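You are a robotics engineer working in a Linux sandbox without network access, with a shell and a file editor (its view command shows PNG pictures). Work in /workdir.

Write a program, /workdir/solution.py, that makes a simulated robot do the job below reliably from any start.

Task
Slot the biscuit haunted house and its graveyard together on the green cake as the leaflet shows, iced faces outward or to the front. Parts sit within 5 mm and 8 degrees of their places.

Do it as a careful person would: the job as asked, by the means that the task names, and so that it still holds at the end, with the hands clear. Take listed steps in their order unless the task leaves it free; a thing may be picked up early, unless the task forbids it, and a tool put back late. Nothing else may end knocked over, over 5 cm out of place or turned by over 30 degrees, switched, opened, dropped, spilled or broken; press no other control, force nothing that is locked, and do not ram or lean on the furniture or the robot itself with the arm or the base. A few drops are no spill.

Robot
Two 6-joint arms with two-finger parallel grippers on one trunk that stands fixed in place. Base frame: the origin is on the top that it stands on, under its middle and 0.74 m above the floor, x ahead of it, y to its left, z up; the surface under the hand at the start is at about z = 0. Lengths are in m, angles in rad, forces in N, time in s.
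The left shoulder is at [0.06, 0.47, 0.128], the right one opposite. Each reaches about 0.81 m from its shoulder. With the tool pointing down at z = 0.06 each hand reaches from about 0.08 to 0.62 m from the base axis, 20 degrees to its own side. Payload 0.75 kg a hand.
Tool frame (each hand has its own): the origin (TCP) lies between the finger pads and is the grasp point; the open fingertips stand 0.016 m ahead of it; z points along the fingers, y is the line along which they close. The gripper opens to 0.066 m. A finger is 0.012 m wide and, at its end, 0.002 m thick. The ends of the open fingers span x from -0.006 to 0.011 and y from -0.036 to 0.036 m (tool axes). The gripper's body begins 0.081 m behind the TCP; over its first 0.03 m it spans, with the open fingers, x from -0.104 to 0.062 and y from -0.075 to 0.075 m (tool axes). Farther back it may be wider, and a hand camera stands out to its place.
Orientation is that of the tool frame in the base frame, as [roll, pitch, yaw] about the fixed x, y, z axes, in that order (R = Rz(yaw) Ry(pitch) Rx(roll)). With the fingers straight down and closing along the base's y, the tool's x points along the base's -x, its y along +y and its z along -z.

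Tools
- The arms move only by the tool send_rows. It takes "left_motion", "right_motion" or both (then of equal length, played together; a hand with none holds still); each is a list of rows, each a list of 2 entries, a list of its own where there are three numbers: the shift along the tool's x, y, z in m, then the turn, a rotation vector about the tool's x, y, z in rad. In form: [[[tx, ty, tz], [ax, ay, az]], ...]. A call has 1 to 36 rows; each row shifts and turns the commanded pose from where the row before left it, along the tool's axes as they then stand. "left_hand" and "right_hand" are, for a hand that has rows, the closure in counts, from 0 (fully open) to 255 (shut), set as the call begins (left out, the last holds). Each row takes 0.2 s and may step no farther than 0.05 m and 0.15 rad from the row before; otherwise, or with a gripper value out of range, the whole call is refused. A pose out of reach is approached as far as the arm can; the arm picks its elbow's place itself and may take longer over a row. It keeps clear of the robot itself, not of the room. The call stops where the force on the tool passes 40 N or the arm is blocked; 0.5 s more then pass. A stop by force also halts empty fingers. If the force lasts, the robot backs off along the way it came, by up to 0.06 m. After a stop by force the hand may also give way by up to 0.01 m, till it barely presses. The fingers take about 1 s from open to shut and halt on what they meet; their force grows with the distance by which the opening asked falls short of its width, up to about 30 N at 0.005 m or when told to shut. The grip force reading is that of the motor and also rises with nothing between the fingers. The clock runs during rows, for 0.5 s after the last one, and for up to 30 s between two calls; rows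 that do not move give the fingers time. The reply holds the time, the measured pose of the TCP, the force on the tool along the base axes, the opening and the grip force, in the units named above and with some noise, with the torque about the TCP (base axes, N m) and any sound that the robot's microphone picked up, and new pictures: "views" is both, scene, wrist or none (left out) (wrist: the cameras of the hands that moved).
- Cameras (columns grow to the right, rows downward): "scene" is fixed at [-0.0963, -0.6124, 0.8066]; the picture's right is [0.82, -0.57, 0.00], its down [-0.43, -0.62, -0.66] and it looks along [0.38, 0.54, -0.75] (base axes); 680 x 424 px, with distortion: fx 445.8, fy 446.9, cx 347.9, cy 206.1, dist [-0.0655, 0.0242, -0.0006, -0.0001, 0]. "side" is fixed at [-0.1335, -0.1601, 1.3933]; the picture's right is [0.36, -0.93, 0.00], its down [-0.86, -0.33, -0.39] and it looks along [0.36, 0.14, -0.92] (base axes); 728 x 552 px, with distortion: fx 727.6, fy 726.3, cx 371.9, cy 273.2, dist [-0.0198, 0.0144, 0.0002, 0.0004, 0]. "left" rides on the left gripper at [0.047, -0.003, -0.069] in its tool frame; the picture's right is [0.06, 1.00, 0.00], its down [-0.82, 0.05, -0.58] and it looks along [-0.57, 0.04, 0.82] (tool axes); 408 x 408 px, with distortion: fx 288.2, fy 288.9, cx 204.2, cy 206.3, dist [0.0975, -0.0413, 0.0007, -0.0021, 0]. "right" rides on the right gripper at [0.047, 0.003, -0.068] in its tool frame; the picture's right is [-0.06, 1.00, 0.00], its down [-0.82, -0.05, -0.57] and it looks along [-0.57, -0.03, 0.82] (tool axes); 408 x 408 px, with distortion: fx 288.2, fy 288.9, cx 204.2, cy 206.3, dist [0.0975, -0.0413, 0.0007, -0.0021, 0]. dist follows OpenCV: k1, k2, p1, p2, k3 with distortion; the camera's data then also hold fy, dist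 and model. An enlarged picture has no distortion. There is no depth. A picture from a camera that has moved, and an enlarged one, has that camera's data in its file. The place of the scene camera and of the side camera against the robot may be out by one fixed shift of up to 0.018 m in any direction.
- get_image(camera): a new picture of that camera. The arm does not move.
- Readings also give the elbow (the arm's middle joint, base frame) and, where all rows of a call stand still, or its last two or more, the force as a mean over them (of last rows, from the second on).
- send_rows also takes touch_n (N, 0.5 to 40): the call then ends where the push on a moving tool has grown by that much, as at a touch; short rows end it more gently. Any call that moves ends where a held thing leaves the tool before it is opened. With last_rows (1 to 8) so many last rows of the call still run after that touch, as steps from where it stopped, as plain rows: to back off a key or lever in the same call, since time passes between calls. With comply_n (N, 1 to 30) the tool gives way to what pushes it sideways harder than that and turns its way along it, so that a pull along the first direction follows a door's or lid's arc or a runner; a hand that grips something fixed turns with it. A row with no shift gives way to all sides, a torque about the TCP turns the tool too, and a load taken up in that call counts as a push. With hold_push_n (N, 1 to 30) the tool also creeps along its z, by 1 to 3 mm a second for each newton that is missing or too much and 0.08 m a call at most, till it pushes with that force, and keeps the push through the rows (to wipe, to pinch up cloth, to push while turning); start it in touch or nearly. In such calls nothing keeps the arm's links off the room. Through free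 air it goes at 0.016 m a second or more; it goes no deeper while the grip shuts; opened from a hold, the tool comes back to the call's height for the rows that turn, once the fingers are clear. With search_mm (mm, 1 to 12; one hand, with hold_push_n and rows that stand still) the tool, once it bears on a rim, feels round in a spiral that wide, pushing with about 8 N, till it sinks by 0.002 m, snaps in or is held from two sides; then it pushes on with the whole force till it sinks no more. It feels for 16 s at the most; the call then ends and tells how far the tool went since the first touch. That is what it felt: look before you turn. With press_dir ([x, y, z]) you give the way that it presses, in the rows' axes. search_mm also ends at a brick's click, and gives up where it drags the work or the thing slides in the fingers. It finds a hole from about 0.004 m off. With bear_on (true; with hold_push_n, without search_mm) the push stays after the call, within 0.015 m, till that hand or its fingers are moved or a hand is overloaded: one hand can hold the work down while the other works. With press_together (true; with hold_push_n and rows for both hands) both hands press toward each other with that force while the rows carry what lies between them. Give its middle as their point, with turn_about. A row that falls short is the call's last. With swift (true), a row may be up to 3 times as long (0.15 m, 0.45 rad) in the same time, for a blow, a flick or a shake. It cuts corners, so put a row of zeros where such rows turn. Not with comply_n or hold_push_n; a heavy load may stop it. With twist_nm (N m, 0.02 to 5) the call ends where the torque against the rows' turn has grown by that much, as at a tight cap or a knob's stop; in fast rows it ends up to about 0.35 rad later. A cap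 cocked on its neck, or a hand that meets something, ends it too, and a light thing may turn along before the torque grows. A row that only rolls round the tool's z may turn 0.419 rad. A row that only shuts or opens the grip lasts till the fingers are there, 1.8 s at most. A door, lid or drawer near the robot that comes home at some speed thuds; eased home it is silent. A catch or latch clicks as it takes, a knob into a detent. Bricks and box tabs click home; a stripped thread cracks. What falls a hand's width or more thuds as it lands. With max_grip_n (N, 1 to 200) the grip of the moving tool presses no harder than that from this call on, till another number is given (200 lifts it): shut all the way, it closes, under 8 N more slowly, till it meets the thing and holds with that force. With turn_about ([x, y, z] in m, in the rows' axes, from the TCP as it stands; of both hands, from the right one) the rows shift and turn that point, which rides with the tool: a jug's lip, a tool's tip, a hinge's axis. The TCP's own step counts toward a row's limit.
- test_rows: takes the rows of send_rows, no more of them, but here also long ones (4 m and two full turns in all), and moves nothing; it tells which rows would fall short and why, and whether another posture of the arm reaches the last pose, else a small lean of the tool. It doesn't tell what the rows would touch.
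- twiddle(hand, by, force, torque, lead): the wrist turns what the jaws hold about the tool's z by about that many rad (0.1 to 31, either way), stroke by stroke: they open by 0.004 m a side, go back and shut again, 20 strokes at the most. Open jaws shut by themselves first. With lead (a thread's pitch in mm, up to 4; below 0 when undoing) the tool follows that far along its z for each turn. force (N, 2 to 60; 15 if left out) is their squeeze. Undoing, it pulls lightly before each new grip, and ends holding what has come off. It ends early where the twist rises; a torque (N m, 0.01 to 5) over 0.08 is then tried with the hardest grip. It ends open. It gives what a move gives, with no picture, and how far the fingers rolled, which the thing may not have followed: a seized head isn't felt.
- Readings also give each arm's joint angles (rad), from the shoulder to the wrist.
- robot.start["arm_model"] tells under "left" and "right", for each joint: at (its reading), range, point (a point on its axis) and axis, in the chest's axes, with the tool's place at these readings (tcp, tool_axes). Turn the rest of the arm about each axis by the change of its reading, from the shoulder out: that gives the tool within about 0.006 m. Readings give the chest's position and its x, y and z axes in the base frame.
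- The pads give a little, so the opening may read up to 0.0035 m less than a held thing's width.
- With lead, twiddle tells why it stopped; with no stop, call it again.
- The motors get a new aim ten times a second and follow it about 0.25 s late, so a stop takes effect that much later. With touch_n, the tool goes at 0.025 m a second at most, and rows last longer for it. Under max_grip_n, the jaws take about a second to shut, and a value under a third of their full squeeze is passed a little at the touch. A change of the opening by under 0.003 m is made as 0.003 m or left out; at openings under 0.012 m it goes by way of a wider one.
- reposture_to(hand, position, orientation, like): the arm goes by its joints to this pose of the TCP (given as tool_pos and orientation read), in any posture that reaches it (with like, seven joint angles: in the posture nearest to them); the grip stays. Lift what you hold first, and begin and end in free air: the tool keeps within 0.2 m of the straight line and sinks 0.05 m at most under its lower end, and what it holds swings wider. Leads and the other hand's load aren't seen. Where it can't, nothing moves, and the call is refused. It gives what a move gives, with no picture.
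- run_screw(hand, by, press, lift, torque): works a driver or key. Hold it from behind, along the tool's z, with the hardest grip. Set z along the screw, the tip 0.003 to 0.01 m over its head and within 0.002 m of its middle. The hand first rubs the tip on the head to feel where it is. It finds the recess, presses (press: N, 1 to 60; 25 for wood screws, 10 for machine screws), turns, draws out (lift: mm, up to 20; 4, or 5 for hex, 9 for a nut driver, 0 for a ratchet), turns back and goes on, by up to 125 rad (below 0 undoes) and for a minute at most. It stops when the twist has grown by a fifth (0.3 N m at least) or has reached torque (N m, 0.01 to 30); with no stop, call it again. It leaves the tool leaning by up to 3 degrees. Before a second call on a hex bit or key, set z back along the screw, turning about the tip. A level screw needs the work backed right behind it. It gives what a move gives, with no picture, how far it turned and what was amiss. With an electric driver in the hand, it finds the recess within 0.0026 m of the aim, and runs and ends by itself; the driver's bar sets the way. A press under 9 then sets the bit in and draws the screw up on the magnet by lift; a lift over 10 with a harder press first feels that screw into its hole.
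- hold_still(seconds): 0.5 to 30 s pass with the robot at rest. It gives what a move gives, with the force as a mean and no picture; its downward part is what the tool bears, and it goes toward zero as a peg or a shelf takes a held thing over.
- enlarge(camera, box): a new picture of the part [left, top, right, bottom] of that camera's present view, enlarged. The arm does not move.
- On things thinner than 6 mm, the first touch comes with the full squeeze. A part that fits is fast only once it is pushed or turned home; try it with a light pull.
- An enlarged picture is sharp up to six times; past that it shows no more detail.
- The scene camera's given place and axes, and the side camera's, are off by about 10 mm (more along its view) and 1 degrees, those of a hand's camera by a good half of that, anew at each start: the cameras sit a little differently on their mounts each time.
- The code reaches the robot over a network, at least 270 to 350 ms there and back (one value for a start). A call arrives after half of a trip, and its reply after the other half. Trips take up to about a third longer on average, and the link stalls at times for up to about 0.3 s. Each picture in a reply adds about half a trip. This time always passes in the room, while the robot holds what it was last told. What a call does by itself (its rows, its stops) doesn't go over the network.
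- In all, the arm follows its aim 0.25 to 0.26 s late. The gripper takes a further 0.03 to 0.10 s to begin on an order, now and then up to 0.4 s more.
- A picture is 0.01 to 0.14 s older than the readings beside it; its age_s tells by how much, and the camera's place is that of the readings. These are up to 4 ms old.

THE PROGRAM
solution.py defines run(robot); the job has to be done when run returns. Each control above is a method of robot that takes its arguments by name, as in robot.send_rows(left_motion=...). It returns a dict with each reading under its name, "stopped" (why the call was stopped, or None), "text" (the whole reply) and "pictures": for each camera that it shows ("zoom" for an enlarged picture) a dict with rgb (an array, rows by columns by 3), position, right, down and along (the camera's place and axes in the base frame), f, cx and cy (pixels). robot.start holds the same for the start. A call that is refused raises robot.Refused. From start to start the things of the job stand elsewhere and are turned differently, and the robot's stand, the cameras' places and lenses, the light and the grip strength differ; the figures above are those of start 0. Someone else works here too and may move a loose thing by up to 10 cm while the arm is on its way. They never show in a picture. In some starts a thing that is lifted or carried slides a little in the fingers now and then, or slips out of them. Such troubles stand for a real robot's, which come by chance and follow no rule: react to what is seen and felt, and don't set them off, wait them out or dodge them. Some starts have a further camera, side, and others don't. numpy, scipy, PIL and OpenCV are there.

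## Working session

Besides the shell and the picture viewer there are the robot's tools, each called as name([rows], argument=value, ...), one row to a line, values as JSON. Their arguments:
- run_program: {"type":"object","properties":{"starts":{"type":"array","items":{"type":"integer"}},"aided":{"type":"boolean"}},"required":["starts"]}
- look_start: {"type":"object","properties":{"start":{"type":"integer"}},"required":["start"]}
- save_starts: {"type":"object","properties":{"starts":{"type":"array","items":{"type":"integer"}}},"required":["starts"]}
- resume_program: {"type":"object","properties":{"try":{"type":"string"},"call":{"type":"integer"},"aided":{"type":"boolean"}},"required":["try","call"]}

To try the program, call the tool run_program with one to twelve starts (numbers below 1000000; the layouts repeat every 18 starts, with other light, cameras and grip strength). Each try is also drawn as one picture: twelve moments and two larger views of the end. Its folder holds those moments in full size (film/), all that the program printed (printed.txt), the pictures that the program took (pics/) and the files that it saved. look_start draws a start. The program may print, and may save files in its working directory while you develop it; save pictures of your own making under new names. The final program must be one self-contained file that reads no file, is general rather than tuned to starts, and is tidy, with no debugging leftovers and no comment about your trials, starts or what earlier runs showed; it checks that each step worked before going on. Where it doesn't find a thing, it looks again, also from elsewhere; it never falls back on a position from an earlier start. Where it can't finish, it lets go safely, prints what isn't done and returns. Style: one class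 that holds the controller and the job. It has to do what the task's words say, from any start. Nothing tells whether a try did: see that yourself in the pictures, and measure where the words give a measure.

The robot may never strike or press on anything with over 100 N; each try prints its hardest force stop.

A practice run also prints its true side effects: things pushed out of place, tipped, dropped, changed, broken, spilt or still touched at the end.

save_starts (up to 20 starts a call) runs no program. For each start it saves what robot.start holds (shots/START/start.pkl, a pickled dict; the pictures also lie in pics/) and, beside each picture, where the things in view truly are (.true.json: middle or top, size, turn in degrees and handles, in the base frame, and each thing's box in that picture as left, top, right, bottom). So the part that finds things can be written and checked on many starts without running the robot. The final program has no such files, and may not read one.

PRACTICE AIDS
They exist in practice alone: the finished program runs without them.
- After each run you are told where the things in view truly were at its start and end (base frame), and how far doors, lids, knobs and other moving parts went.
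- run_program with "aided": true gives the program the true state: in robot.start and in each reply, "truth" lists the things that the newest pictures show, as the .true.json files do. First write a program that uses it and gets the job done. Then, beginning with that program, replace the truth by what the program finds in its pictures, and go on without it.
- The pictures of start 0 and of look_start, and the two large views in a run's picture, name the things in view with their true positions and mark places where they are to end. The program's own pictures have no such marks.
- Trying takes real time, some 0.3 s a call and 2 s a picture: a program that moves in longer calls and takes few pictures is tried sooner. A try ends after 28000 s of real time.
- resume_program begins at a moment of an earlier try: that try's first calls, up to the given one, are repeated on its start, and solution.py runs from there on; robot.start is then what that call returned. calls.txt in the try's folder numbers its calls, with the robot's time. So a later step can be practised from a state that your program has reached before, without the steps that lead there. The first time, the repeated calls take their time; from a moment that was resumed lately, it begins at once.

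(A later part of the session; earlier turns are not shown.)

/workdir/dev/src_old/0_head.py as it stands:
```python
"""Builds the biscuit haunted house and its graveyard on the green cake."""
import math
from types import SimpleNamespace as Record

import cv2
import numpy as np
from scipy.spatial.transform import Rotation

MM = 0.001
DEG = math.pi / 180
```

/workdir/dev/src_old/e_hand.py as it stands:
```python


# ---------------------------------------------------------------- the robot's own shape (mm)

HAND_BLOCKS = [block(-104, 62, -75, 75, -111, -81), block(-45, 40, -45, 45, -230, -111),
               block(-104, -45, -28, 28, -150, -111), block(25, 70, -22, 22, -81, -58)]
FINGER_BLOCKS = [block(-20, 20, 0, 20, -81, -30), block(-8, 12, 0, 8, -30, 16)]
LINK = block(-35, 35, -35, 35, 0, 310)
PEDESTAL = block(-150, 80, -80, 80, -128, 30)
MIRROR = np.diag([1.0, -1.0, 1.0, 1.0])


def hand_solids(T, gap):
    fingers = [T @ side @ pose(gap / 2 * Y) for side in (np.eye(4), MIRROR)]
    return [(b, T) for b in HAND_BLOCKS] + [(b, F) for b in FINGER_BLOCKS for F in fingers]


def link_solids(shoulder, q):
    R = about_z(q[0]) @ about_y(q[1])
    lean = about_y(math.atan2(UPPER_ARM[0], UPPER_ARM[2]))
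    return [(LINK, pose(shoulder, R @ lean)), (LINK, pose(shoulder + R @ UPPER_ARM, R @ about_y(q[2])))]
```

```bash
cd /workdir/dev; ls; wc -l src/*; cat build.sh; cat src/0_head.py src/a_math.py src/b_shapes.py
```

```text
ba.py
build.sh
c1.pkl
c1.py
c2.py
c3.py
c4.py
c5.py
c6.py
c7.py
c8.py
c9.py
cakefit.py
cakeviews.pkl
cakex.npy
calib.py
cals
cv2.pkl
dbg.py
ef.py
fitout.py
fixed.pkl
fric.py
kin.py
kin2.py
lg.sh
lib.py
mlib.py
show.py
sim.py
src
src_old
t1.py
t2.py
t3.py
vt.py
x1.py
x2.py
x3.py
x4.py
x5.py
x6.py
x7.py
x8.py
x_cal.py
x_util.py
   17 src/0_head.py
  173 src/a_math.py
  125 src/b_shapes.py
  209 src/c_vision.py
  128 src/d_kit.py
   77 src/e_hand.py
  260 src/m_motion.py
  244 src/n_look.py
   93 src/p_job.py
  221 src/q_steps.py
 1547 total
#!/bin/bash
# usage: build.sh [experiment.py]  -> /workdir/solution.py
cd /workdir/dev
cat src/*.py > /workdir/solution.py
if [ -n "$1" ]; then cat dbg.py "$@" >> /workdir/solution.py; fi
python -m py_compile /workdir/solution.py && wc -l /workdir/solution.py
"""Builds the biscuit haunted house and its graveyard on the green cake.

The hands' cameras and joints are calibrated on the cake. Each part is then found by its edges,
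pinched lightly, handed to the other arm if need be, and lowered into its place while the free
hand's camera watches.
"""
import math
from types import SimpleNamespace as Record

import cv2
import numpy as np
from scipy.optimize import linear_sum_assignment
from scipy.sparse.csgraph import dijkstra
from scipy.spatial.transform import Rotation

MM = 0.001
DEG = math.pi / 180


# ---------------------------------------------------------------- rigid motions
# A pose is a 4 x 4 matrix. Most functions here also take stacks of poses or angles.

X, Y, Z = np.eye(3)
HERE = np.eye(4)


def length(v):
    return np.linalg.norm(v, axis=-1)


def unit(v):
    return v / (length(v)[..., None] + 1e-12)


def about(axis, angle):
    x, y, z = axis
    K = np.array([[0, -z, y], [z, 0, -x], [-y, x, 0]])
    angle = np.asarray(angle)[..., None, None]
    return np.eye(3) + np.sin(angle) * K + (1 - np.cos(angle)) * (K @ K)


def turn(vector):
    return cv2.Rodrigues(np.asarray(vector, float))[0]


def turn_vector(R):
    s = 0.5 * np.array([R[2, 1] - R[1, 2], R[0, 2] - R[2, 0], R[1, 0] - R[0, 1]])
    sine, cosine = np.linalg.norm(s), 0.5 * (np.trace(R) - 1)
    if cosine < -0.99:
        return Rotation.from_matrix(R).as_rotvec()
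    return s * np.arctan2(sine, cosine) / sine if sine > 1e-12 else s


def pose(position=(0, 0, 0), R=np.eye(3)):
    position = np.asarray(position, float)
    T = np.zeros(np.broadcast_shapes(position.shape[:-1], R.shape[:-2]) + (4, 4))
    T[..., :3, :3], T[..., :3, 3], T[..., 3, 3] = R, position, 1
    return T


def spin(axis, angle):
    return pose(R=about(axis, angle))


def flat_pose(x, y, z, yaw):
    return pose((x, y, z), about(Z, yaw))


def yaw_of(T):
    return np.arctan2(T[1, 0], T[0, 0])


def invert(T):
    R = T[..., :3, :3].swapaxes(-1, -2)
    return pose(-(R @ T[..., :3, 3:])[..., 0], R)


def apply(T, points):
    points = np.asarray(points, float)
    origin = T[..., None, :3, 3] if T.ndim > 2 and points.ndim > 1 else T[..., :3, 3]
    return points @ T[..., :3, :3].swapaxes(-1, -2) + origin


def twist(x):
    """The pose that shifts by x[:3] and turns by the rotation vector x[3:]."""
    return pose(x[:3], turn(x[3:6]))


def untwist(T):
    return np.r_[T[:3, 3], turn_vector(T[:3, :3])]


def shifted(T, by):
    return pose(by) @ T


def turned_at(point, motion):
    """The same turn, made about another point."""
    return pose(point) @ motion @ pose(-np.asarray(point))


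def blend(A, B, t):
    R = A[:3, :3] @ turn(t * turn_vector(A[:3, :3].T @ B[:3, :3]))
    return pose(A[:3, 3] + t * (B[:3, 3] - A[:3, 3]), R)


def apart(A, B, point=(0, 0, 0)):
    """Distance (at a point that rides with them) and angle between two poses."""
    return length(apply(A, point) - apply(B, point)), length(turn_vector(A[:3, :3].T @ B[:3, :3]))


def short_of(value, wanted, scale):
    """A cost that is nil from the wanted value up, and one at a scale's length below it."""
    return (np.maximum(wanted - value, 0) / scale) ** 2


# ---------------------------------------------------------------- the arm

UPPER_ARM = np.array([0.05955, 0.0, 0.3])
KINK = math.atan2(UPPER_ARM[0], UPPER_ARM[2])
FOREARM, HAND = 0.3, 0.1998
JOINT_LOW = np.array([-2.2, -1.4, 0.45, -2.6, 0.2, -3.05])
JOINT_HIGH = np.array([2.2, 1.22, 3.10, 2.6, 2.199, 3.05])
JOINT_SETS = np.array([[(k >> bit) & 1 for bit in range(6)] for k in range(1, 64)], float)
JOINT_TRAVEL = np.array([0.45, 0.4, 0.3, 0.15, 0.15, 0.08])
NUDGE_NOISE = 1e-3 * np.array([0.4, 1.5, 1.0, 0.5, 0.5, 0.5])
ARM_SPREAD = np.array([0.02, 0.02, 0.02, 0.06, 0.06, 0.06] + [0.005] * 6 + [0.002] * 3)
VIEW_SPREAD = np.array([0.2 * MM] * 3 + [0.0006] * 3)


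def frames(q):
    """The poses of the upper arm, the forearm and the tool, seen from the shoulder."""
    upper = about(Z, q[..., 0]) @ about(Y, q[..., 1])
    fore = upper @ about(Y, q[..., 2])
    hand = fore @ about(Z, q[..., 3]) @ about(Y, q[..., 4]) @ about(Z, q[..., 5])
    elbow = upper @ UPPER_ARM
    return (pose(R=upper @ about(Y, KINK)), pose(elbow, fore),
            pose(elbow + FOREARM * fore[..., 2] + HAND * hand[..., 2], hand))


def chain(q):
    """The tool's pose, a point on each joint's axis, and the axes."""
    _, fore, T = frames(q)
    elbow, wrist, level = fore[:3, 3], apply(fore, FOREARM * Z), fore[:3, 1]
    axes = np.array([Z, level, level, fore[:3, 2], fore[:3, :3] @ about(Z, q[3])[:, 1], T[:3, 2]])
    return T, np.array([np.zeros(3), np.zeros(3), elbow, wrist, wrist, wrist]), axes


def joints_for(T):
    """Joint angles (elbow up) for a tool pose seen from the shoulder; stretched if too far."""
    x, y, z = np.moveaxis(T[..., :3, 3] - HAND * T[..., :3, 2], -1, 0)
    upper = length(UPPER_ARM)
    c = np.clip((x * x + y * y + z * z - upper ** 2 - FOREARM ** 2) / (2 * upper * FOREARM), -1, 1)
    waist, bend = np.arctan2(y, x), np.arccos(c)
    lean = np.arctan2(np.hypot(x, y), z) - np.arctan2(FOREARM * np.sin(bend), upper + FOREARM * c)
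    R = about(Y, -lean - bend) @ about(Z, -waist) @ T[..., :3, :3]
    return np.stack([waist, lean - KINK, bend + KINK, np.arctan2(R[..., 1, 2], R[..., 0, 2]),
                     np.arccos(np.clip(R[..., 2, 2], -1, 1)), np.arctan2(R[..., 2, 1], -R[..., 2, 0])], -1)


def jacobian(q, point=(0, 0, 0)):
    """How a point that rides with the tool moves, and how the tool turns, with each joint."""
    T, points, axes = chain(q)
    return np.vstack([np.cross(axes, apply(T, point) - points).T, axes.T])


def spare_travel(q):
    """How far the joint that is nearest to its limit can still go."""
    return np.minimum(q - JOINT_LOW, JOINT_HIGH - q).min(axis=-1)


def eased(count):
    """Shares of a way, in steps that begin and end gently."""
    t = np.arange(1, count + 1) / count
    return t - 0.8 * np.sin(2 * math.pi * t) / (2 * math.pi)


def give(q):
    """How far a joint's aim lies from its angle at rest (sag under the arm's weight), and by how
    much more when it just moves (friction), rad."""
    T, points, axes = chain(q)
    masses = ((0.8, 2, 0.65 * points[2]), (0.75, 3, 0.4 * points[2] + 0.6 * points[3]),
              (0.9, 6, points[3] + 0.1 * T[:3, 2] - 0.015 * T[:3, 0]))
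    torque = np.zeros(6)
    for mass, carried_by, centre in masses:
        lever, a = centre - points[:carried_by], axes[:carried_by]
        torque[:carried_by] += 9.81 * mass * (a[:, 1] * lever[:, 0] - a[:, 0] * lever[:, 1])
    sag = np.array([0.0, -2.0, -0.7, -7.0, -12.0, -20.0]) * torque
    friction = np.array([3.0, 4.5 + 1.7 * abs(torque[1]), 4.5, 3.0, 4.0, 3.0])
    return 1e-3 * sag, 1e-3 * friction


# ---------------------------------------------------------------- shapes
# A shape is an outline in its own x-y plane, given a thickness along its z. A solid is a pair of
# a shape and its pose. What moves is also stood in for by balls: rows of centre and radius.

def rectangle(x0, x1, y0, y1, radius=0.0):
    """An anticlockwise outline, with round corners if a radius is given."""
    if not radius:
        return np.array([(x0, y0), (x1, y0), (x1, y1), (x0, y1)], float)
    centres = rectangle(x0 + radius, x1 - radius, y0 + radius, y1 - radius)
    angles = (np.arange(4)[:, None] + 2 + np.linspace(0, 1, 6)) * math.pi / 2
    return (centres[:, None] + radius * np.stack([np.cos(angles), np.sin(angles)], -1)).reshape(-1, 2)


def circle(x, y, radius, corners=16):
    angles = np.arange(corners) * 2 * math.pi / corners
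    return np.c_[x + radius * np.cos(angles), y + radius * np.sin(angles)]


def mirrored(half):
    """The whole outline from its right half, which runs upward."""
    half = np.array(half, float)
    return np.vstack([half, half[half[:, 0] != 0][::-1] * (-1, 1)])


def along(outline, spacing):
    """Points spread along the sides of an outline, and the direction of each."""
    points, ways = [], []
    for a, b in zip(outline, np.roll(outline, -1, axis=0)):
        count = max(1, round(length(b - a) / spacing))
        points += [a + (b - a) * (k + 0.5) / count for k in range(count)]
        ways += [unit(b - a)] * count
    return np.array(points), np.array(ways)


def rim(outline, z, slopes, spacing=4.0, crease=1.0, contour=1.0):
    """Edge samples round an outline (mm) at the height z. Each row holds the point, the edge's
    direction, the normals of the two faces that meet there (slopes: degrees from z outward),
    and how plainly the edge shows as a crease between them and as a contour."""
    points, ways = along(outline, spacing)
    one = np.ones(len(points))
    outward = np.c_[ways[:, 1], -ways[:, 0], 0 * one]
    normals = [math.cos(a * DEG) * Z + math.sin(a * DEG) * outward for a in slopes]
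    return np.c_[points * MM, z * MM * one, ways, 0 * one, *normals, crease * one, contour * one]


def prism(outline, low, high, edges=None):
    """A shape from an outline and its reach along z, all in mm."""
    cell = max(0.5, np.ptp(outline, axis=0).max() / 400)
    corner = outline.min(axis=0) - 60
    size = np.ceil((outline.max(axis=0) + 60 - corner) / cell).astype(int)
    solid = np.zeros(size[::-1], np.uint8)
    cv2.fillPoly(solid, [np.round((outline - corner) / cell * 16).astype(np.int32)], 1, shift=4)
    outside = cv2.distanceTransform(1 - solid, cv2.DIST_L2, cv2.DIST_MASK_PRECISE)
    inside = cv2.distanceTransform(solid, cv2.DIST_L2, cv2.DIST_MASK_PRECISE)
    box = np.array([[*outline.min(axis=0), low], [*outline.max(axis=0), high]]) * MM
    return Record(outline=outline * MM, box=box, middle=box.mean(axis=0), edges=edges, round=False,
                  field=(outside - np.maximum(inside - 1, 0)) * cell * MM, corner=corner * MM, cell=cell * MM)


def block(x0, x1, y0, y1, z0, z1):
    return prism(rectangle(x0, x1, y0, y1), z0, z1)


def balls_of(shape, size, extra=0.0):
    """Balls of about this size (mm) that fill a block, each grown by the extra."""
    counts = np.maximum(np.round((shape.box[1] - shape.box[0]) / (size * MM)), 1).astype(int)
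    cell = (shape.box[1] - shape.box[0]) / counts
    centres = shape.box[0] + (np.indices(counts).reshape(3, -1).T + 0.5) * cell
    return np.c_[centres, np.full(len(centres), 0.36 * length(cell) + extra * MM)]


def moved_balls(T, balls):
    centres = apply(T, balls[:, :3])
    return np.concatenate([centres, np.broadcast_to(balls[:, 3:], centres.shape[:-1] + (1,))], -1)


def from_outline(shape, points):
    """Signed distance of points from the outline, in the shape's x-y plane."""
    rows, columns = shape.field.shape
    u, v = [(points[..., k] - shape.corner[k]) / shape.cell for k in (0, 1)]
    column, row = np.clip(u, 0, columns - 1), np.clip(v, 0, rows - 1)
    near = shape.field[(row + 0.5).astype(int), (column + 0.5).astype(int)]
    return near + np.hypot(u - column, v - row) * shape.cell


def room_of(balls, solids, enough=0.04):
    """For each set in a stack of balls, its least distance from the solids, up to enough."""
    least = np.full(len(balls), enough)
    if not len(balls):
        return least
    reach = balls[..., 3].max() + enough
    low, high = balls[..., :3].min(axis=(0, 1)), balls[..., :3].max(axis=(0, 1))
    flat = balls.reshape(-1, 4)
    for shape, T in solids:
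        middle, half = apply(T, shape.middle), abs(T[:3, :3]) @ (shape.box[1] - shape.middle) + reach
        if np.any(middle - half > high) or np.any(middle + half < low):
            continue
        near = np.flatnonzero(abs(flat[:, 0] - middle[0]) < half[0])
        for k in (2, 1):
            near = near[abs(flat[near, k] - middle[k]) < half[k]]
        local = (flat[near, :3] - T[:3, 3]) @ T[:3, :3]
        side = from_outline(shape, local)
        deep = np.maximum(shape.box[0, 2] - local[:, 2], local[:, 2] - shape.box[1, 2])
        gap = np.where((side > 0) & (deep > 0), np.hypot(side, deep), np.maximum(side, deep))
        np.minimum.at(least, near // balls.shape[1], gap - flat[near, 3])
    return least


def hidden(solids, eye, points, grow=0.0):
    """Which points lie behind one of the solids, seen from the eye (or each from its own)."""
    result = np.zeros(len(points), bool)
    for shape, T in solids:
        start = (points - T[:3, 3]) @ T[:3, :3]
        ray = (eye - points) @ T[:3, :3] + 1e-12
        a, b = (shape.box[0] - grow - start) / ray, (shape.box[1] + grow - start) / ray
        enter = np.maximum(np.minimum(a, b).max(axis=1), 0)
        leave = np.minimum(np.maximum(a, b).min(axis=1), 1)
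        hit = np.flatnonzero((leave > enter) & ~result)
        if len(hit):
            t = enter[hit, None] + (leave - enter)[hit, None] * np.linspace(0, 1, 14)
            inside = from_outline(shape, start[hit, None] + t[..., None] * ray[hit, None])
            result[hit] = inside.min(axis=1) < grow
    return result
```

```bash
cd /workdir/dev; cat src/c_vision.py src/d_kit.py src/e_hand.py
```

```text
# ---------------------------------------------------------------- pictures

EDGE_NOISE = 0.6
TABLE_X, TABLE_Y = (-0.1, 0.75), (-0.75, 0.75)


def make_view(picture):
    """A picture with its lens and the camera's pose, as they are given."""
    u, _, v = np.linalg.svd(np.array([picture["right"], picture["down"], picture["along"]]).T)
    return Record(rgb=np.asarray(picture["rgb"], np.float32), pose=pose(picture["position"], u @ v), vague=[],
                  focal=np.array([picture["f"], picture.get("fy", picture["f"])]),
                  centre=np.array([picture["cx"], picture["cy"]]) - 0.5,
                  dist=np.array(picture.get("dist", np.zeros(5)), float))


def project(view, points):
    local = (points - view.pose[:3, 3]) @ view.pose[:3, :3]
    depth = np.maximum(local[..., 2], 1e-3)
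    x, y = local[..., 0] / depth, local[..., 1] / depth
    if view.dist.any():
        k1, k2, p1, p2 = view.dist[:4]
        r2 = np.minimum(x * x + y * y, 1.5)
        radial = 1 + r2 * (k1 + k2 * r2)
        x, y = (x * radial + 2 * p1 * x * y + p2 * (r2 + 2 * x * x),
                y * radial + 2 * p2 * x * y + p1 * (r2 + 2 * y * y))
    return np.stack([x, y], -1) * view.focal + view.centre


def rays(view, pixels):
    """The directions in which the camera sees these pixels."""
    K = np.array([[view.focal[0], 0, view.centre[0]], [0, view.focal[1], view.centre[1]], [0, 0, 1]])
    flat = cv2.undistortPoints(np.array(pixels, float).reshape(-1, 1, 2), K, view.dist)[:, 0]
    return unit(np.c_[flat, np.ones(len(flat))] @ view.pose[:3, :3].T)


def in_picture(view, pixels, border=3):
    return ((pixels > border) & (pixels < np.array(view.rgb.shape[1::-1]) - 1 - border)).all(axis=-1)


def sample(image, pixels, border=cv2.BORDER_REPLICATE):
    """The image's values at a two-dimensional array of pixel places."""
    return cv2.remap(image, pixels.astype(np.float32), None, cv2.INTER_LINEAR, borderMode=border)


def greenness(rgb):
    return (rgb[..., 1] - 0.25 * rgb[..., 0] - 0.75 * rgb[..., 2]) / (rgb.sum(axis=-1) / 3 + 30) \
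        - 1.5 * np.maximum(rgb[..., 0] - rgb[..., 1], 0) / (rgb.sum(axis=-1) / 3 + 30)


def from_above(view, image, height, cell=4 * MM):
    """The image laid on the level plane at this height; rows run along x, columns along y."""
    x, y = np.meshgrid(np.arange(*TABLE_X, cell), np.arange(*TABLE_Y, cell), indexing="ij")
    ground = np.stack([x, y, np.full_like(x, height)], -1)
    return sample(image, project(view, ground), cv2.BORDER_CONSTANT), ground


def match_slab(mask, ground, shape, yaws):
    """The level pose at which a slab's top best covers the mask, with a bare band round it."""
    cell = ground[1, 0, 0] - ground[0, 0, 0]
    half = int(np.linalg.norm(shape.outline, axis=1).max() / cell) + 8
    steps = np.arange(-half, half + 1) * cell
    around = np.stack([*np.meshgrid(steps, steps, indexing="ij"), np.zeros((len(steps),) * 2)], -1)
    best = (-np.inf, None)
    for yaw in yaws:
        edge = from_outline(shape, around @ about(Z, yaw))
        stencil = ((edge < 0) - 1.0 * ((edge > 4 * MM) & (edge < 20 * MM))) / (edge < 0).sum()
        score = cv2.filter2D(mask, -1, stencil.astype(np.float32), borderType=cv2.BORDER_CONSTANT)
        spot = np.unravel_index(score.argmax(), score.shape)
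        if score[spot] > best[0]:
            best = (score[spot], flat_pose(*ground[spot], yaw))
    return best


# ---------------------------------------------------------------- fitting edges

def facing_edges(shape, eye):
    """Rows of point, direction and weight for the edges that face an eye in the shape's frame."""
    edges = shape.edges
    sight = unit(eye - edges[:, :3])
    if shape.round:
        keep = abs((edges[:, 3:] * sight).sum(axis=1)) < 0.045
        return np.c_[edges[:, :3], unit(np.cross(edges[:, 3:], sight)), np.ones(len(edges))][keep]
    one, other = (edges[:, 6:9] * sight).sum(axis=1), (edges[:, 9:12] * sight).sum(axis=1)
    weight = np.where(np.minimum(one, other) < 0, edges[:, 13], edges[:, 12])
    keep = (np.maximum(one, other) > 0.05) & (weight > 0) & (abs((edges[:, 3:6] * sight).sum(axis=1)) < 0.97)
    return np.c_[edges[:, :6], weight][keep]


def visible_edges(view, members, T, solids=()):
    """The edge samples of some solids that the camera should see, in the frame T: points,
    directions, weights. Other solids hide what is behind them, the view's vague ones with a margin."""
    eye, rows = view.pose[:3, 3], []
    for shape, U in members:
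        edges = facing_edges(shape, apply(invert(U), eye))
        rows.append(np.c_[apply(U, edges[:, :3]), edges[:, 3:6] @ U[:3, :3].T, edges[:, 6]])
    edges = np.vstack(rows)
    edges = edges[in_picture(view, project(view, edges[:, :3]))]
    edges = edges[~hidden(solids, eye, edges[:, :3], -0.7 * MM)]
    edges = edges[~hidden(view.vague, eye, edges[:, :3], 1.5 * MM)]
    return apply(invert(T), edges[:, :3]), edges[:, 3:6] @ T[:3, :3], edges[:, 6]


def edge_normals(view, points, ways):
    """Where edge samples fall in the picture, and the normal of each there."""
    pixels = project(view, points)
    tangent = unit(project(view, points + 1e-4 * ways) - pixels)
    return pixels, np.c_[-tangent[:, 1], tangent[:, 0]]


def stressed(rgb):
    """Colours, with their hue counting for more than their brightness."""
    return 1.6 * rgb - rgb.mean(axis=-1, keepdims=True)


def tones(view):
    """The picture on a scale where a step counts alike in light and in shade."""
    if not hasattr(view, "tones"):
        view.tones = stressed(np.log(view.rgb + 25)).astype(np.float32)
    return view.tones


def edge_maps(view, blur):
    """For each of eight directions, how clearly an edge with that normal passes each pixel."""
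    image = cv2.GaussianBlur(tones(view), (0, 0), 0.9)
    gx, gy = [np.atleast_3d(cv2.Sobel(image, cv2.CV_32F, 1 - k, k, scale=1 / 8)) for k in (0, 1)]
    xx, xy, yy = (gx * gx).sum(axis=2), (gx * gy).sum(axis=2), (gy * gy).sum(axis=2)
    total = xx + yy + 1e-9
    maps = []
    for angle in np.arange(8) * math.pi / 8:
        c, s = math.cos(angle), math.sin(angle)
        share = (c * c * xx + 2 * c * s * xy + s * s * yy) / total
        maps.append(cv2.GaussianBlur((share * share) ** 2 * total / (total + 0.03 ** 2), (0, 0), blur))
    return np.array(maps)


def search(sights, poses, shifts, blur):
    """The best of all poses, each moved by all shifts. A sight is a view and edge samples."""
    score = np.zeros((len(poses), len(shifts)))
    for view, edges in sights:
        maps, every = edge_maps(view, blur), max(1, len(edges[0]) // 100)
        points, ways, weight = [a[::every] for a in edges]
        for k, T in enumerate(poses if len(points) else ()):
            placed = apply(T, points)
            _, normal = edge_normals(view, placed, ways @ T[:3, :3].T)
            bins = np.round(np.arctan2(normal[:, 1], normal[:, 0]) * 8 / math.pi).astype(int) % 8
            pixels = project(view, placed + shifts[:, None])
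            inside = in_picture(view, pixels, 0)
            pixels = (pixels * inside[..., None] + 0.5).astype(int)
            score[k] += (maps[bins, pixels[..., 1], pixels[..., 0]] * inside) @ weight * every
    k, n = np.unravel_index(score.argmax(), score.shape)
    return shifted(poses[k], shifts[n])


def grid(*spans):
    """All sums of one multiple of each step; a span is (step vector, multiples either way)."""
    points = np.zeros((1, 3))
    for step, count in spans:
        points = (points[:, None] + np.arange(-count, count + 1)[:, None] * step).reshape(-1, 3)
    return points


def nearest_edges(view, pixels, normal, reach):
    """How far along each normal the picture's edge lies (pixels), and how strong it is."""
    steps = np.arange(-reach - 1.5, reach + 1.51, 0.5)
    tangent = normal[:, ::-1] * (1, -1)
    line = pixels[:, None] + steps[:, None] * normal[:, None]
    profile = sum(sample(view.rgb, line + k * tangent[:, None]) for k in (-1, 0, 1)) / 3
    change = profile[:, 2:] - profile[:, :-2]
    level = profile[:, 1:-1] + 25
    slope, contrast = length(stressed(change)), length(stressed(change / level))[:, 1:-1]
    before, here, after = slope[:, :-2], slope[:, 1:-1], slope[:, 2:]
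    steps = steps[2:-2]
    peaks = (here >= before) & (here >= after)
    pick = np.argmax(peaks * contrast / (contrast + 0.1) * np.exp(-0.5 * (steps / reach) ** 2), axis=1)
    a, b, c, strength, found = [v[np.arange(len(pick)), pick] for v in (before, here, after, contrast, peaks)]
    return steps[pick] + 0.25 * (a - c) / np.minimum(a - 2 * b + c, -1e-9) * found, strength * found


def refine(sights, T, spread, reaches=(5, 4, 3, 2, 2), prior=None):
    """Moves a shape's pose till its edges lie on those of the pictures. A sight is (view, edge
    samples); spread is how far the pose may be from the prior, along and about its own axes.
    Gives the pose, the share of the edges found, and the information about the pose."""
    prior = T if prior is None else prior
    stiffness = np.diag(1 / np.asarray(spread, float) ** 2)
    sights = [(view, edges) for view, edges in sights if len(edges[0]) >= 4]
    if not sights:
        return Record(pose=T, support=0.0, count=0, information=np.zeros((6, 6)))
    for reach in reaches:
        rows = []
        for view, (points, ways, weight) in sights:
            pixels, normal = edge_normals(view, apply(T, points), ways @ T[:3, :3].T)
            offset, strength = nearest_edges(view, pixels, normal, reach)
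            slopes = [((project(view, apply(T @ twist(1e-5 * e), points)) - pixels) * normal).sum(axis=1)
                      for e in np.eye(6)]
            clear = strength ** 2 / (strength ** 2 + 0.03 ** 2) * in_picture(view, pixels)
            rows.append(np.c_[np.array(slopes).T / 1e-5, offset, weight, clear])
        J, offset, weight, clear = np.split(np.vstack(rows), [6, 7, 8], axis=1)
        offset, weight, clear = offset[:, 0], weight[:, 0], clear[:, 0]
        drift, step = untwist(invert(prior) @ T), np.zeros(6)
        for scale in (reach / 2, reach / 3, reach / 4, reach / 4):
            trust = weight * clear / (1 + ((offset - J @ step) / scale) ** 2) ** 2
            information = J.T @ (trust[:, None] * J) / EDGE_NOISE ** 2
            pull = J.T @ (trust * offset) / EDGE_NOISE ** 2 - stiffness @ drift
            step = np.linalg.solve(information + stiffness, pull)
        T = T @ twist(step)
    support = weight @ (clear * (abs(offset - J @ step) < 1.0)) / weight.sum()
    return Record(pose=T, support=support, count=len(weight), information=information)


# ---------------------------------------------------------------- the kit (mm)
# The cake's frame lies on its top, in the middle of the house: x to the back, y to the left.
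# A rack's lies on the table, under its gable. A part's lies at its foot: y up, z out of the icing.

CAKE_TOP = 21.5 * MM
CAKE_MIDDLE = np.array([-40, -45, 0]) * MM
SLOTS = [(50, 0, 7.6, 60.6), (-50, 0, 7.6, 60.6), (0, 48, 50.6, 7.6), (0, -48, 50.6, 7.6),
         (12, -145, 7.6, 36.6), (-70, -107, 7.6, 24.6), (-70, -167, 7.6, 24.6), (-122, -140, 7.6, 24.6),
         (-92, 55, 7.6, 24.6), (-134, 63, 7.6, 44.6), (-134, -63, 7.6, 44.6)]
PEG_HOLE = (-94, -50)
UPRIGHT = pose(R=np.array([-Y, Z, -X]).T)


def cake_shape():
    """The cake. Its outline, slots and hole are chamfered; a path of low stones lies on it."""
    edges = []
    for z, back, slopes, crease in ((-1.5, 0, (45, 90), 1.0), (0, 1.5, (0, 45), 0.0)):
        edges.append(rim(rectangle(back - 150, 70 - back, back - 200, 110 - back, 12 - back), z, slopes, 12, 0.3 * crease))
        edges.append(rim(circle(*PEG_HOLE, 4.5 + back, 10)[::-1], z, slopes, crease=crease))
        for x, y, deep, wide in SLOTS:
            a, b = deep / 2 + back, wide / 2 + back
            edges.append(rim(rectangle(x - a, x + a, y - b, y + b)[::-1], z, slopes, crease=crease))
    for k in range(4):
        for radius, z, slopes in ((7.3, 1, (0, 50)), (8.2, 0, (180, 50))):
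            edges.append(rim(circle(-68 - 22 * k, 3 if k % 2 else -3, radius, 12), z, slopes, crease=0))
    return prism(rectangle(-150, 70, -200, 110, 12), -CAKE_TOP / MM, 0, np.vstack(edges))


def rack_shape():
    outline = rectangle(-242, 22, -120, 120, 9)
    return prism(outline, 0, 22, rim(outline, 22, (0, 90), 12, crease=0.2, contour=0.6))


def biscuit(half):
    """A biscuit's shape, with its balls, its area and its centre of mass."""
    outline = mirrored(half)
    shape = prism(outline, -3.5, 3.5, np.vstack([rim(outline, 3.2, (0, 90), 2.5, crease=0.2),
                                                 rim(outline, -3.2, (180, 90), 2.5, crease=0.2)]))
    points = np.vstack([outline, along(outline, 14)[0]]) * MM
    shape.balls = np.c_[points, np.zeros(len(points)), np.full(len(points), 3.5 * MM)]
    moments = cv2.moments(outline.astype(np.float32))
    shape.area, shape.centre = moments["m00"] * MM ** 2, moments["m01"] / moments["m00"] * MM * Y
    return shape


def pumpkin():
    """A body on a peg. Its edges are points of its skin with their normals; those that a camera
    sees at a grazing angle make its contour."""
    body = [(16 * math.cos(a), 28 + 12 * math.sin(a)) for a in np.arange(-75, 76, 7.5) * DEG]
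    half = np.array([(3, 0), (4, 1), *body, (2, 40), (2, 45)])
    shape = biscuit(half)
    shape.box[:, 2], shape.round, shape.centre = (-12 * MM, 12 * MM), True, 28 * MM * Y
    side = rim(np.vstack([(0, 0), half, (0, 45)]), 0, (90, 90), 2.0)
    side = side[side[:, 0] > 1.5 * MM]
    turns = about(Y, np.arange(0, 360, 5) * DEG)
    shape.edges = np.concatenate([side[:, k:k + 3] @ turns for k in (0, 6)], -1).reshape(-1, 6)
    shape.balls = np.array([(0, 4, 0, 5), (0, 12, 0, 5), (0, 28, 0, 16)]) * MM
    return shape


CAKE, RACK = cake_shape(), rack_shape()
GABLE = biscuit([(30, 0), (30, 16), (55, 16), (55, 64), (59.5, 66.2), (76.5, 80.3), (73, 84.3), (68.6, 83.4),
                 (61.8, 77.3), (5.4, 144.5), (4, 142.5), (4, 129.5)])
BRANCHES = np.array([(25, 0), (14, 30), (27, 42), (42, 44), (40, 53), (26, 54), (32, 74), (23, 76), (14, 57), (12, 86)])
SHAPES = {
    "plain gable": GABLE,
    "house front": GABLE,
    "side wall": biscuit([(25, 0), (25, 16), (45.5, 16), (45.5, 82)]),
    "bat": biscuit([(44, 0), (45.8, 2), (45.8, 10), (54.3, 10), (54.3, 2), (56, 0), (64, 0), (64, 34), (52, 40),
                    (66, 56), (36.5, 68), (22.5, 54), (10.5, 52), (9, 70), (4, 62)]),
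    "roof": biscuit([(43, 0), (45.3, 3), (45.3, 8), (54.7, 8), (54.7, 3), (57.2, 0), (68, 0), (68, 93)]),
    "split tree": biscuit([(18, 0), (18, 16), *(BRANCHES + (0, 16)), (6.2, 102), (4.2, 98.5), (4.1, 51.8)]),
    "pointed tree": biscuit([(4.1, 36), (4.2, 2.8), (6.1, 0), *BRANCHES, (0, 98)]),
    "gravestone": biscuit([(12, 0), (12, 16), (16, 16), (16, 42), (14, 50), (8, 56), (0, 58)]),
    "ghost": biscuit([(12, 0), (12, 16), (18, 16), (14, 36), (22, 46), (13, 50), (12, 62), (6, 68), (0, 70)]),
    "fence": biscuit([(22, 0), (22, 16), (31, 16), (31, 42), (24.8, 51), (18.5, 42), (18.5, 33), (6.2, 33),
                      (6.2, 42), (0, 51)]),
    "pumpkin": pumpkin(),
}
SEATS = {
    "left": [("house front", 0, 0), ("split tree", -75, 60), ("pointed tree", -75, -60),
             ("side wall", -150, 62), ("side wall", -150, -62), ("gravestone", -220, 96.4),
             ("gravestone", -220, 34.4), ("gravestone", -220, -27.6), ("ghost", -220, -91.6)],
    "right": [("plain gable", 0, 0), ("roof", -55, 0), ("roof", -110, 0), ("bat", -165, 0),
              ("fence", -220, 85), ("fence", -220, -8)],
}


def standing(x, y, z=-16, yaw=0, lean=0):
    """The pose of a part with its foot here; at no yaw its icing faces the front."""
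    return flat_pose(x * MM, y * MM, z * MM, yaw * DEG) @ UPRIGHT @ spin(X, -lean * DEG)


def place(kind, poses, clear=55, mouth=16, skew=0, on=()):
    """Where a part goes: equally good poses, the lifts (mm) at which it is clear of all and at
    which it begins to engage, the yaw with which it comes down, and the kinds that carry it."""
    return Record(kind=kind, poses=poses, clear=clear * MM, mouth=mouth * MM, skew=skew * DEG, on=on)


GABLES = ("plain gable", "house front")
LEAFLET = [
    place("plain gable", [standing(50, 0)], clear=45),
    place("house front", [standing(-50, 0)], clear=45),
    place("side wall", [standing(0, 48, yaw=-90)], clear=115, skew=22),
    place("side wall", [standing(0, -48, yaw=90)], clear=115, skew=22),
    place("bat", [standing(0, 0, 103.5, yaw) for yaw in (90, -90)], mouth=25, on=GABLES),
    place("roof", [standing(0, 69.6, 57.4, -90, 40)], clear=45, mouth=14, on=GABLES),
    place("roof", [standing(0, -69.6, 57.4, 90, 40)], clear=45, mouth=14, on=GABLES),
    place("split tree", [standing(12, -145)]),
    place("pointed tree", [standing(12, -145, 0, yaw) for yaw in (90, -90)], 110, 86, on=("split tree",)),
    place("gravestone", [standing(-70, -107)]),
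    place("gravestone", [standing(-70, -167)]),
    place("gravestone", [standing(-122, -140)]),
    place("pumpkin", [standing(*PEG_HOLE, yaw=yaw) for yaw in range(0, 360, 20)]),
    place("ghost", [standing(-92, 55)]),
    place("fence", [standing(-134, 63)]),
    place("fence", [standing(-134, -63)]),
]

# What the arms keep away from, in the cake's frame: the table, the walls of its corner, the
# leaning leaflet and the other things on the right.
ROOM = [(block(-600, 400, -1200, 600, -150, -21.5), HERE), (block(-800, 400, 520, 700, -50, 900), HERE),
        (block(320, 500, -1200, 600, -50, 900), HERE),
        (prism(np.array([(98, -22), (320, -22), (320, 255), (262, 255)]), -215, 310), spin(X, 90 * DEG)),
        (block(30, 110, -660, -570, -22, 165), HERE), (block(-170, 400, -1200, -600, -22, 110), HERE)]
RACK_ZONES = {"left": block(-250, 180, 150, 460, -22, 135), "right": block(-270, 200, -560, -220, -22, 135)}


# ---------------------------------------------------------------- the robot's own shape (mm)

PINCH = np.array([4.5, 0, 14]) * MM
WIDE_OPEN = 66 * MM
BESIDE_BISCUIT, RUN_UP, PINCH_STROKE = 8.0 * MM, 10.6 * MM, 4.2 * MM
GENTLE_GRIP, SURE_GRIP = 4, 1.6
HANDOVER_COST = 5
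HAND_BLOCKS = [block(-22, 23, -76, 76, -101, -70), block(22, 65, -12, 12, -93, -70),
               block(-112, -39, -28, 28, -140, -92), block(-39, 33, -32, 32, -230, -84)]
FINGER_BLOCKS = [block(-2, 11, 0, 4, 12, 17.5), block(-4, 13, 0, 8, 3, 12), block(-9, 15, 1, 13, -8, 3),
                 block(-15, 19, 2, 20, -26, -8), block(-26, 28, 2, 26, -72, -26)]
UPPER_BLOCKS = [block(-22, 22, -25, 25, 0, 315), block(-10, 90, -35, 35, 270, 330)]
FOREARM_BLOCKS = [block(-22, 22, -25, 25, 0, 150), block(-32, 32, -36, 36, 150, 310)]
PEDESTAL = [prism(circle(0, 0, 112, 8), -128, -95), prism(circle(0, 0, 72, 8), -95, 35),
            block(-205, 0, -45, 45, -128, -80)]
POLE = [(prism(circle(5, 0, 55), 0, 75), HERE), (block(-25, 25, -25, 25, 0, 700), pose(0.02 * X) @ spin(Y, -0.32)),
        (block(-190, -50, -70, 70, 590, 740), HERE)]
MIRROR = np.diag([1.0, -1.0, 1.0, 1.0])

HAND_BALLS = np.vstack([balls_of(b, size, 5) for b, size in zip(HAND_BLOCKS, (27, 23, 26, 36))])
JUTTING_BALLS = np.vstack([balls_of(b, 27) for b in HAND_BLOCKS[:3]])
FINGER_BALLS = np.vstack([balls_of(b, size) for b, size in zip(FINGER_BLOCKS, (4.5, 8, 12, 17, 23))])
UPPER_BALLS = np.vstack([balls_of(b, size, 2) for b, size in zip(UPPER_BLOCKS, (45, 33))])[3:]
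FOREARM_BALLS = np.vstack([balls_of(b, size, 3) for b, size in zip(FOREARM_BLOCKS, (45, 55))])


def finger_poses(gap):
    return [side @ pose(gap / 2 * Y) for side in (HERE, MIRROR)]


def finger_solids(T, gap):
    return [(b, T @ F) for b in FINGER_BLOCKS for F in finger_poses(gap)]


def hand_solids(T, gap):
    return [(b, T) for b in HAND_BLOCKS] + finger_solids(T, gap)


def hand_balls(gap):
    return np.vstack([HAND_BALLS] + [moved_balls(F, FINGER_BALLS) for F in finger_poses(gap)])


def random_grips(shape, random):
    """Tool poses, in a part's frame, that pinch its faces from all sides, and the cost of each."""
    count = 500 if shape.round else 24000
    points = random.uniform(*shape.box, (count, 3)) * (1, 1, 0)
    base = spin(X, 90 * DEG) @ spin(Z, math.pi * random.integers(0, 2, count)) @ pose(-PINCH)
    grips = spin(Z, random.uniform(-math.pi, math.pi, count)) @ base
    if shape.round:
        return pose(shape.centre) @ spin(Y, random.uniform(0, 2 * math.pi, count)) @ grips @ pose(2 * MM * Z), np.zeros(count)
    grips = pose(points) @ grips
    pad = apply(grips, PINCH + np.array([(0, 0, 0), (-4, 0, 2), (4, 0, 2)]) * MM)
    depth = -from_outline(shape, pad)
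    keep = (depth[:, 0] > 3 * MM) & (depth.min(axis=1) > 0)
    grips, depth = grips[keep][:12000], depth[keep][:12000]
    keep = room_of(moved_balls(grips, HAND_BALLS), [(shape, HERE)], 5 * MM) > 2 * MM
    cost = short_of(depth, 7 * MM, 4 * MM).mean(axis=1) + (way_out(shape, grips) / 0.08) ** 2
    return grips[keep], cost[keep]


def way_out(shape, grips):
    """How far the tool has to draw back till its fingers are clear of the part."""
    local = apply(invert(grips), shape.balls[:, :3])
    deep = np.where(abs(local[..., 0]) < 35 * MM, shape.balls[:, 3] - local[..., 2], 0)
    return deep.max(axis=-1) + 32 * MM


def drawn_back(T, distance):
    return T @ pose(-np.multiply.outer(distance, Z))


def leverage(shape, T, grips):
    """The cost of a part's weight twisting it in the fingers, while it is at this pose."""
    lever = (T[..., :3, :3] @ (shape.centre - apply(grips, PINCH))[..., None])[..., 0]
    return (length(lever[..., :2]) * (shape.area + 0.003) / 4e-4) ** 2 + short_of(-lever[..., 2], 0.01, 0.03)
```

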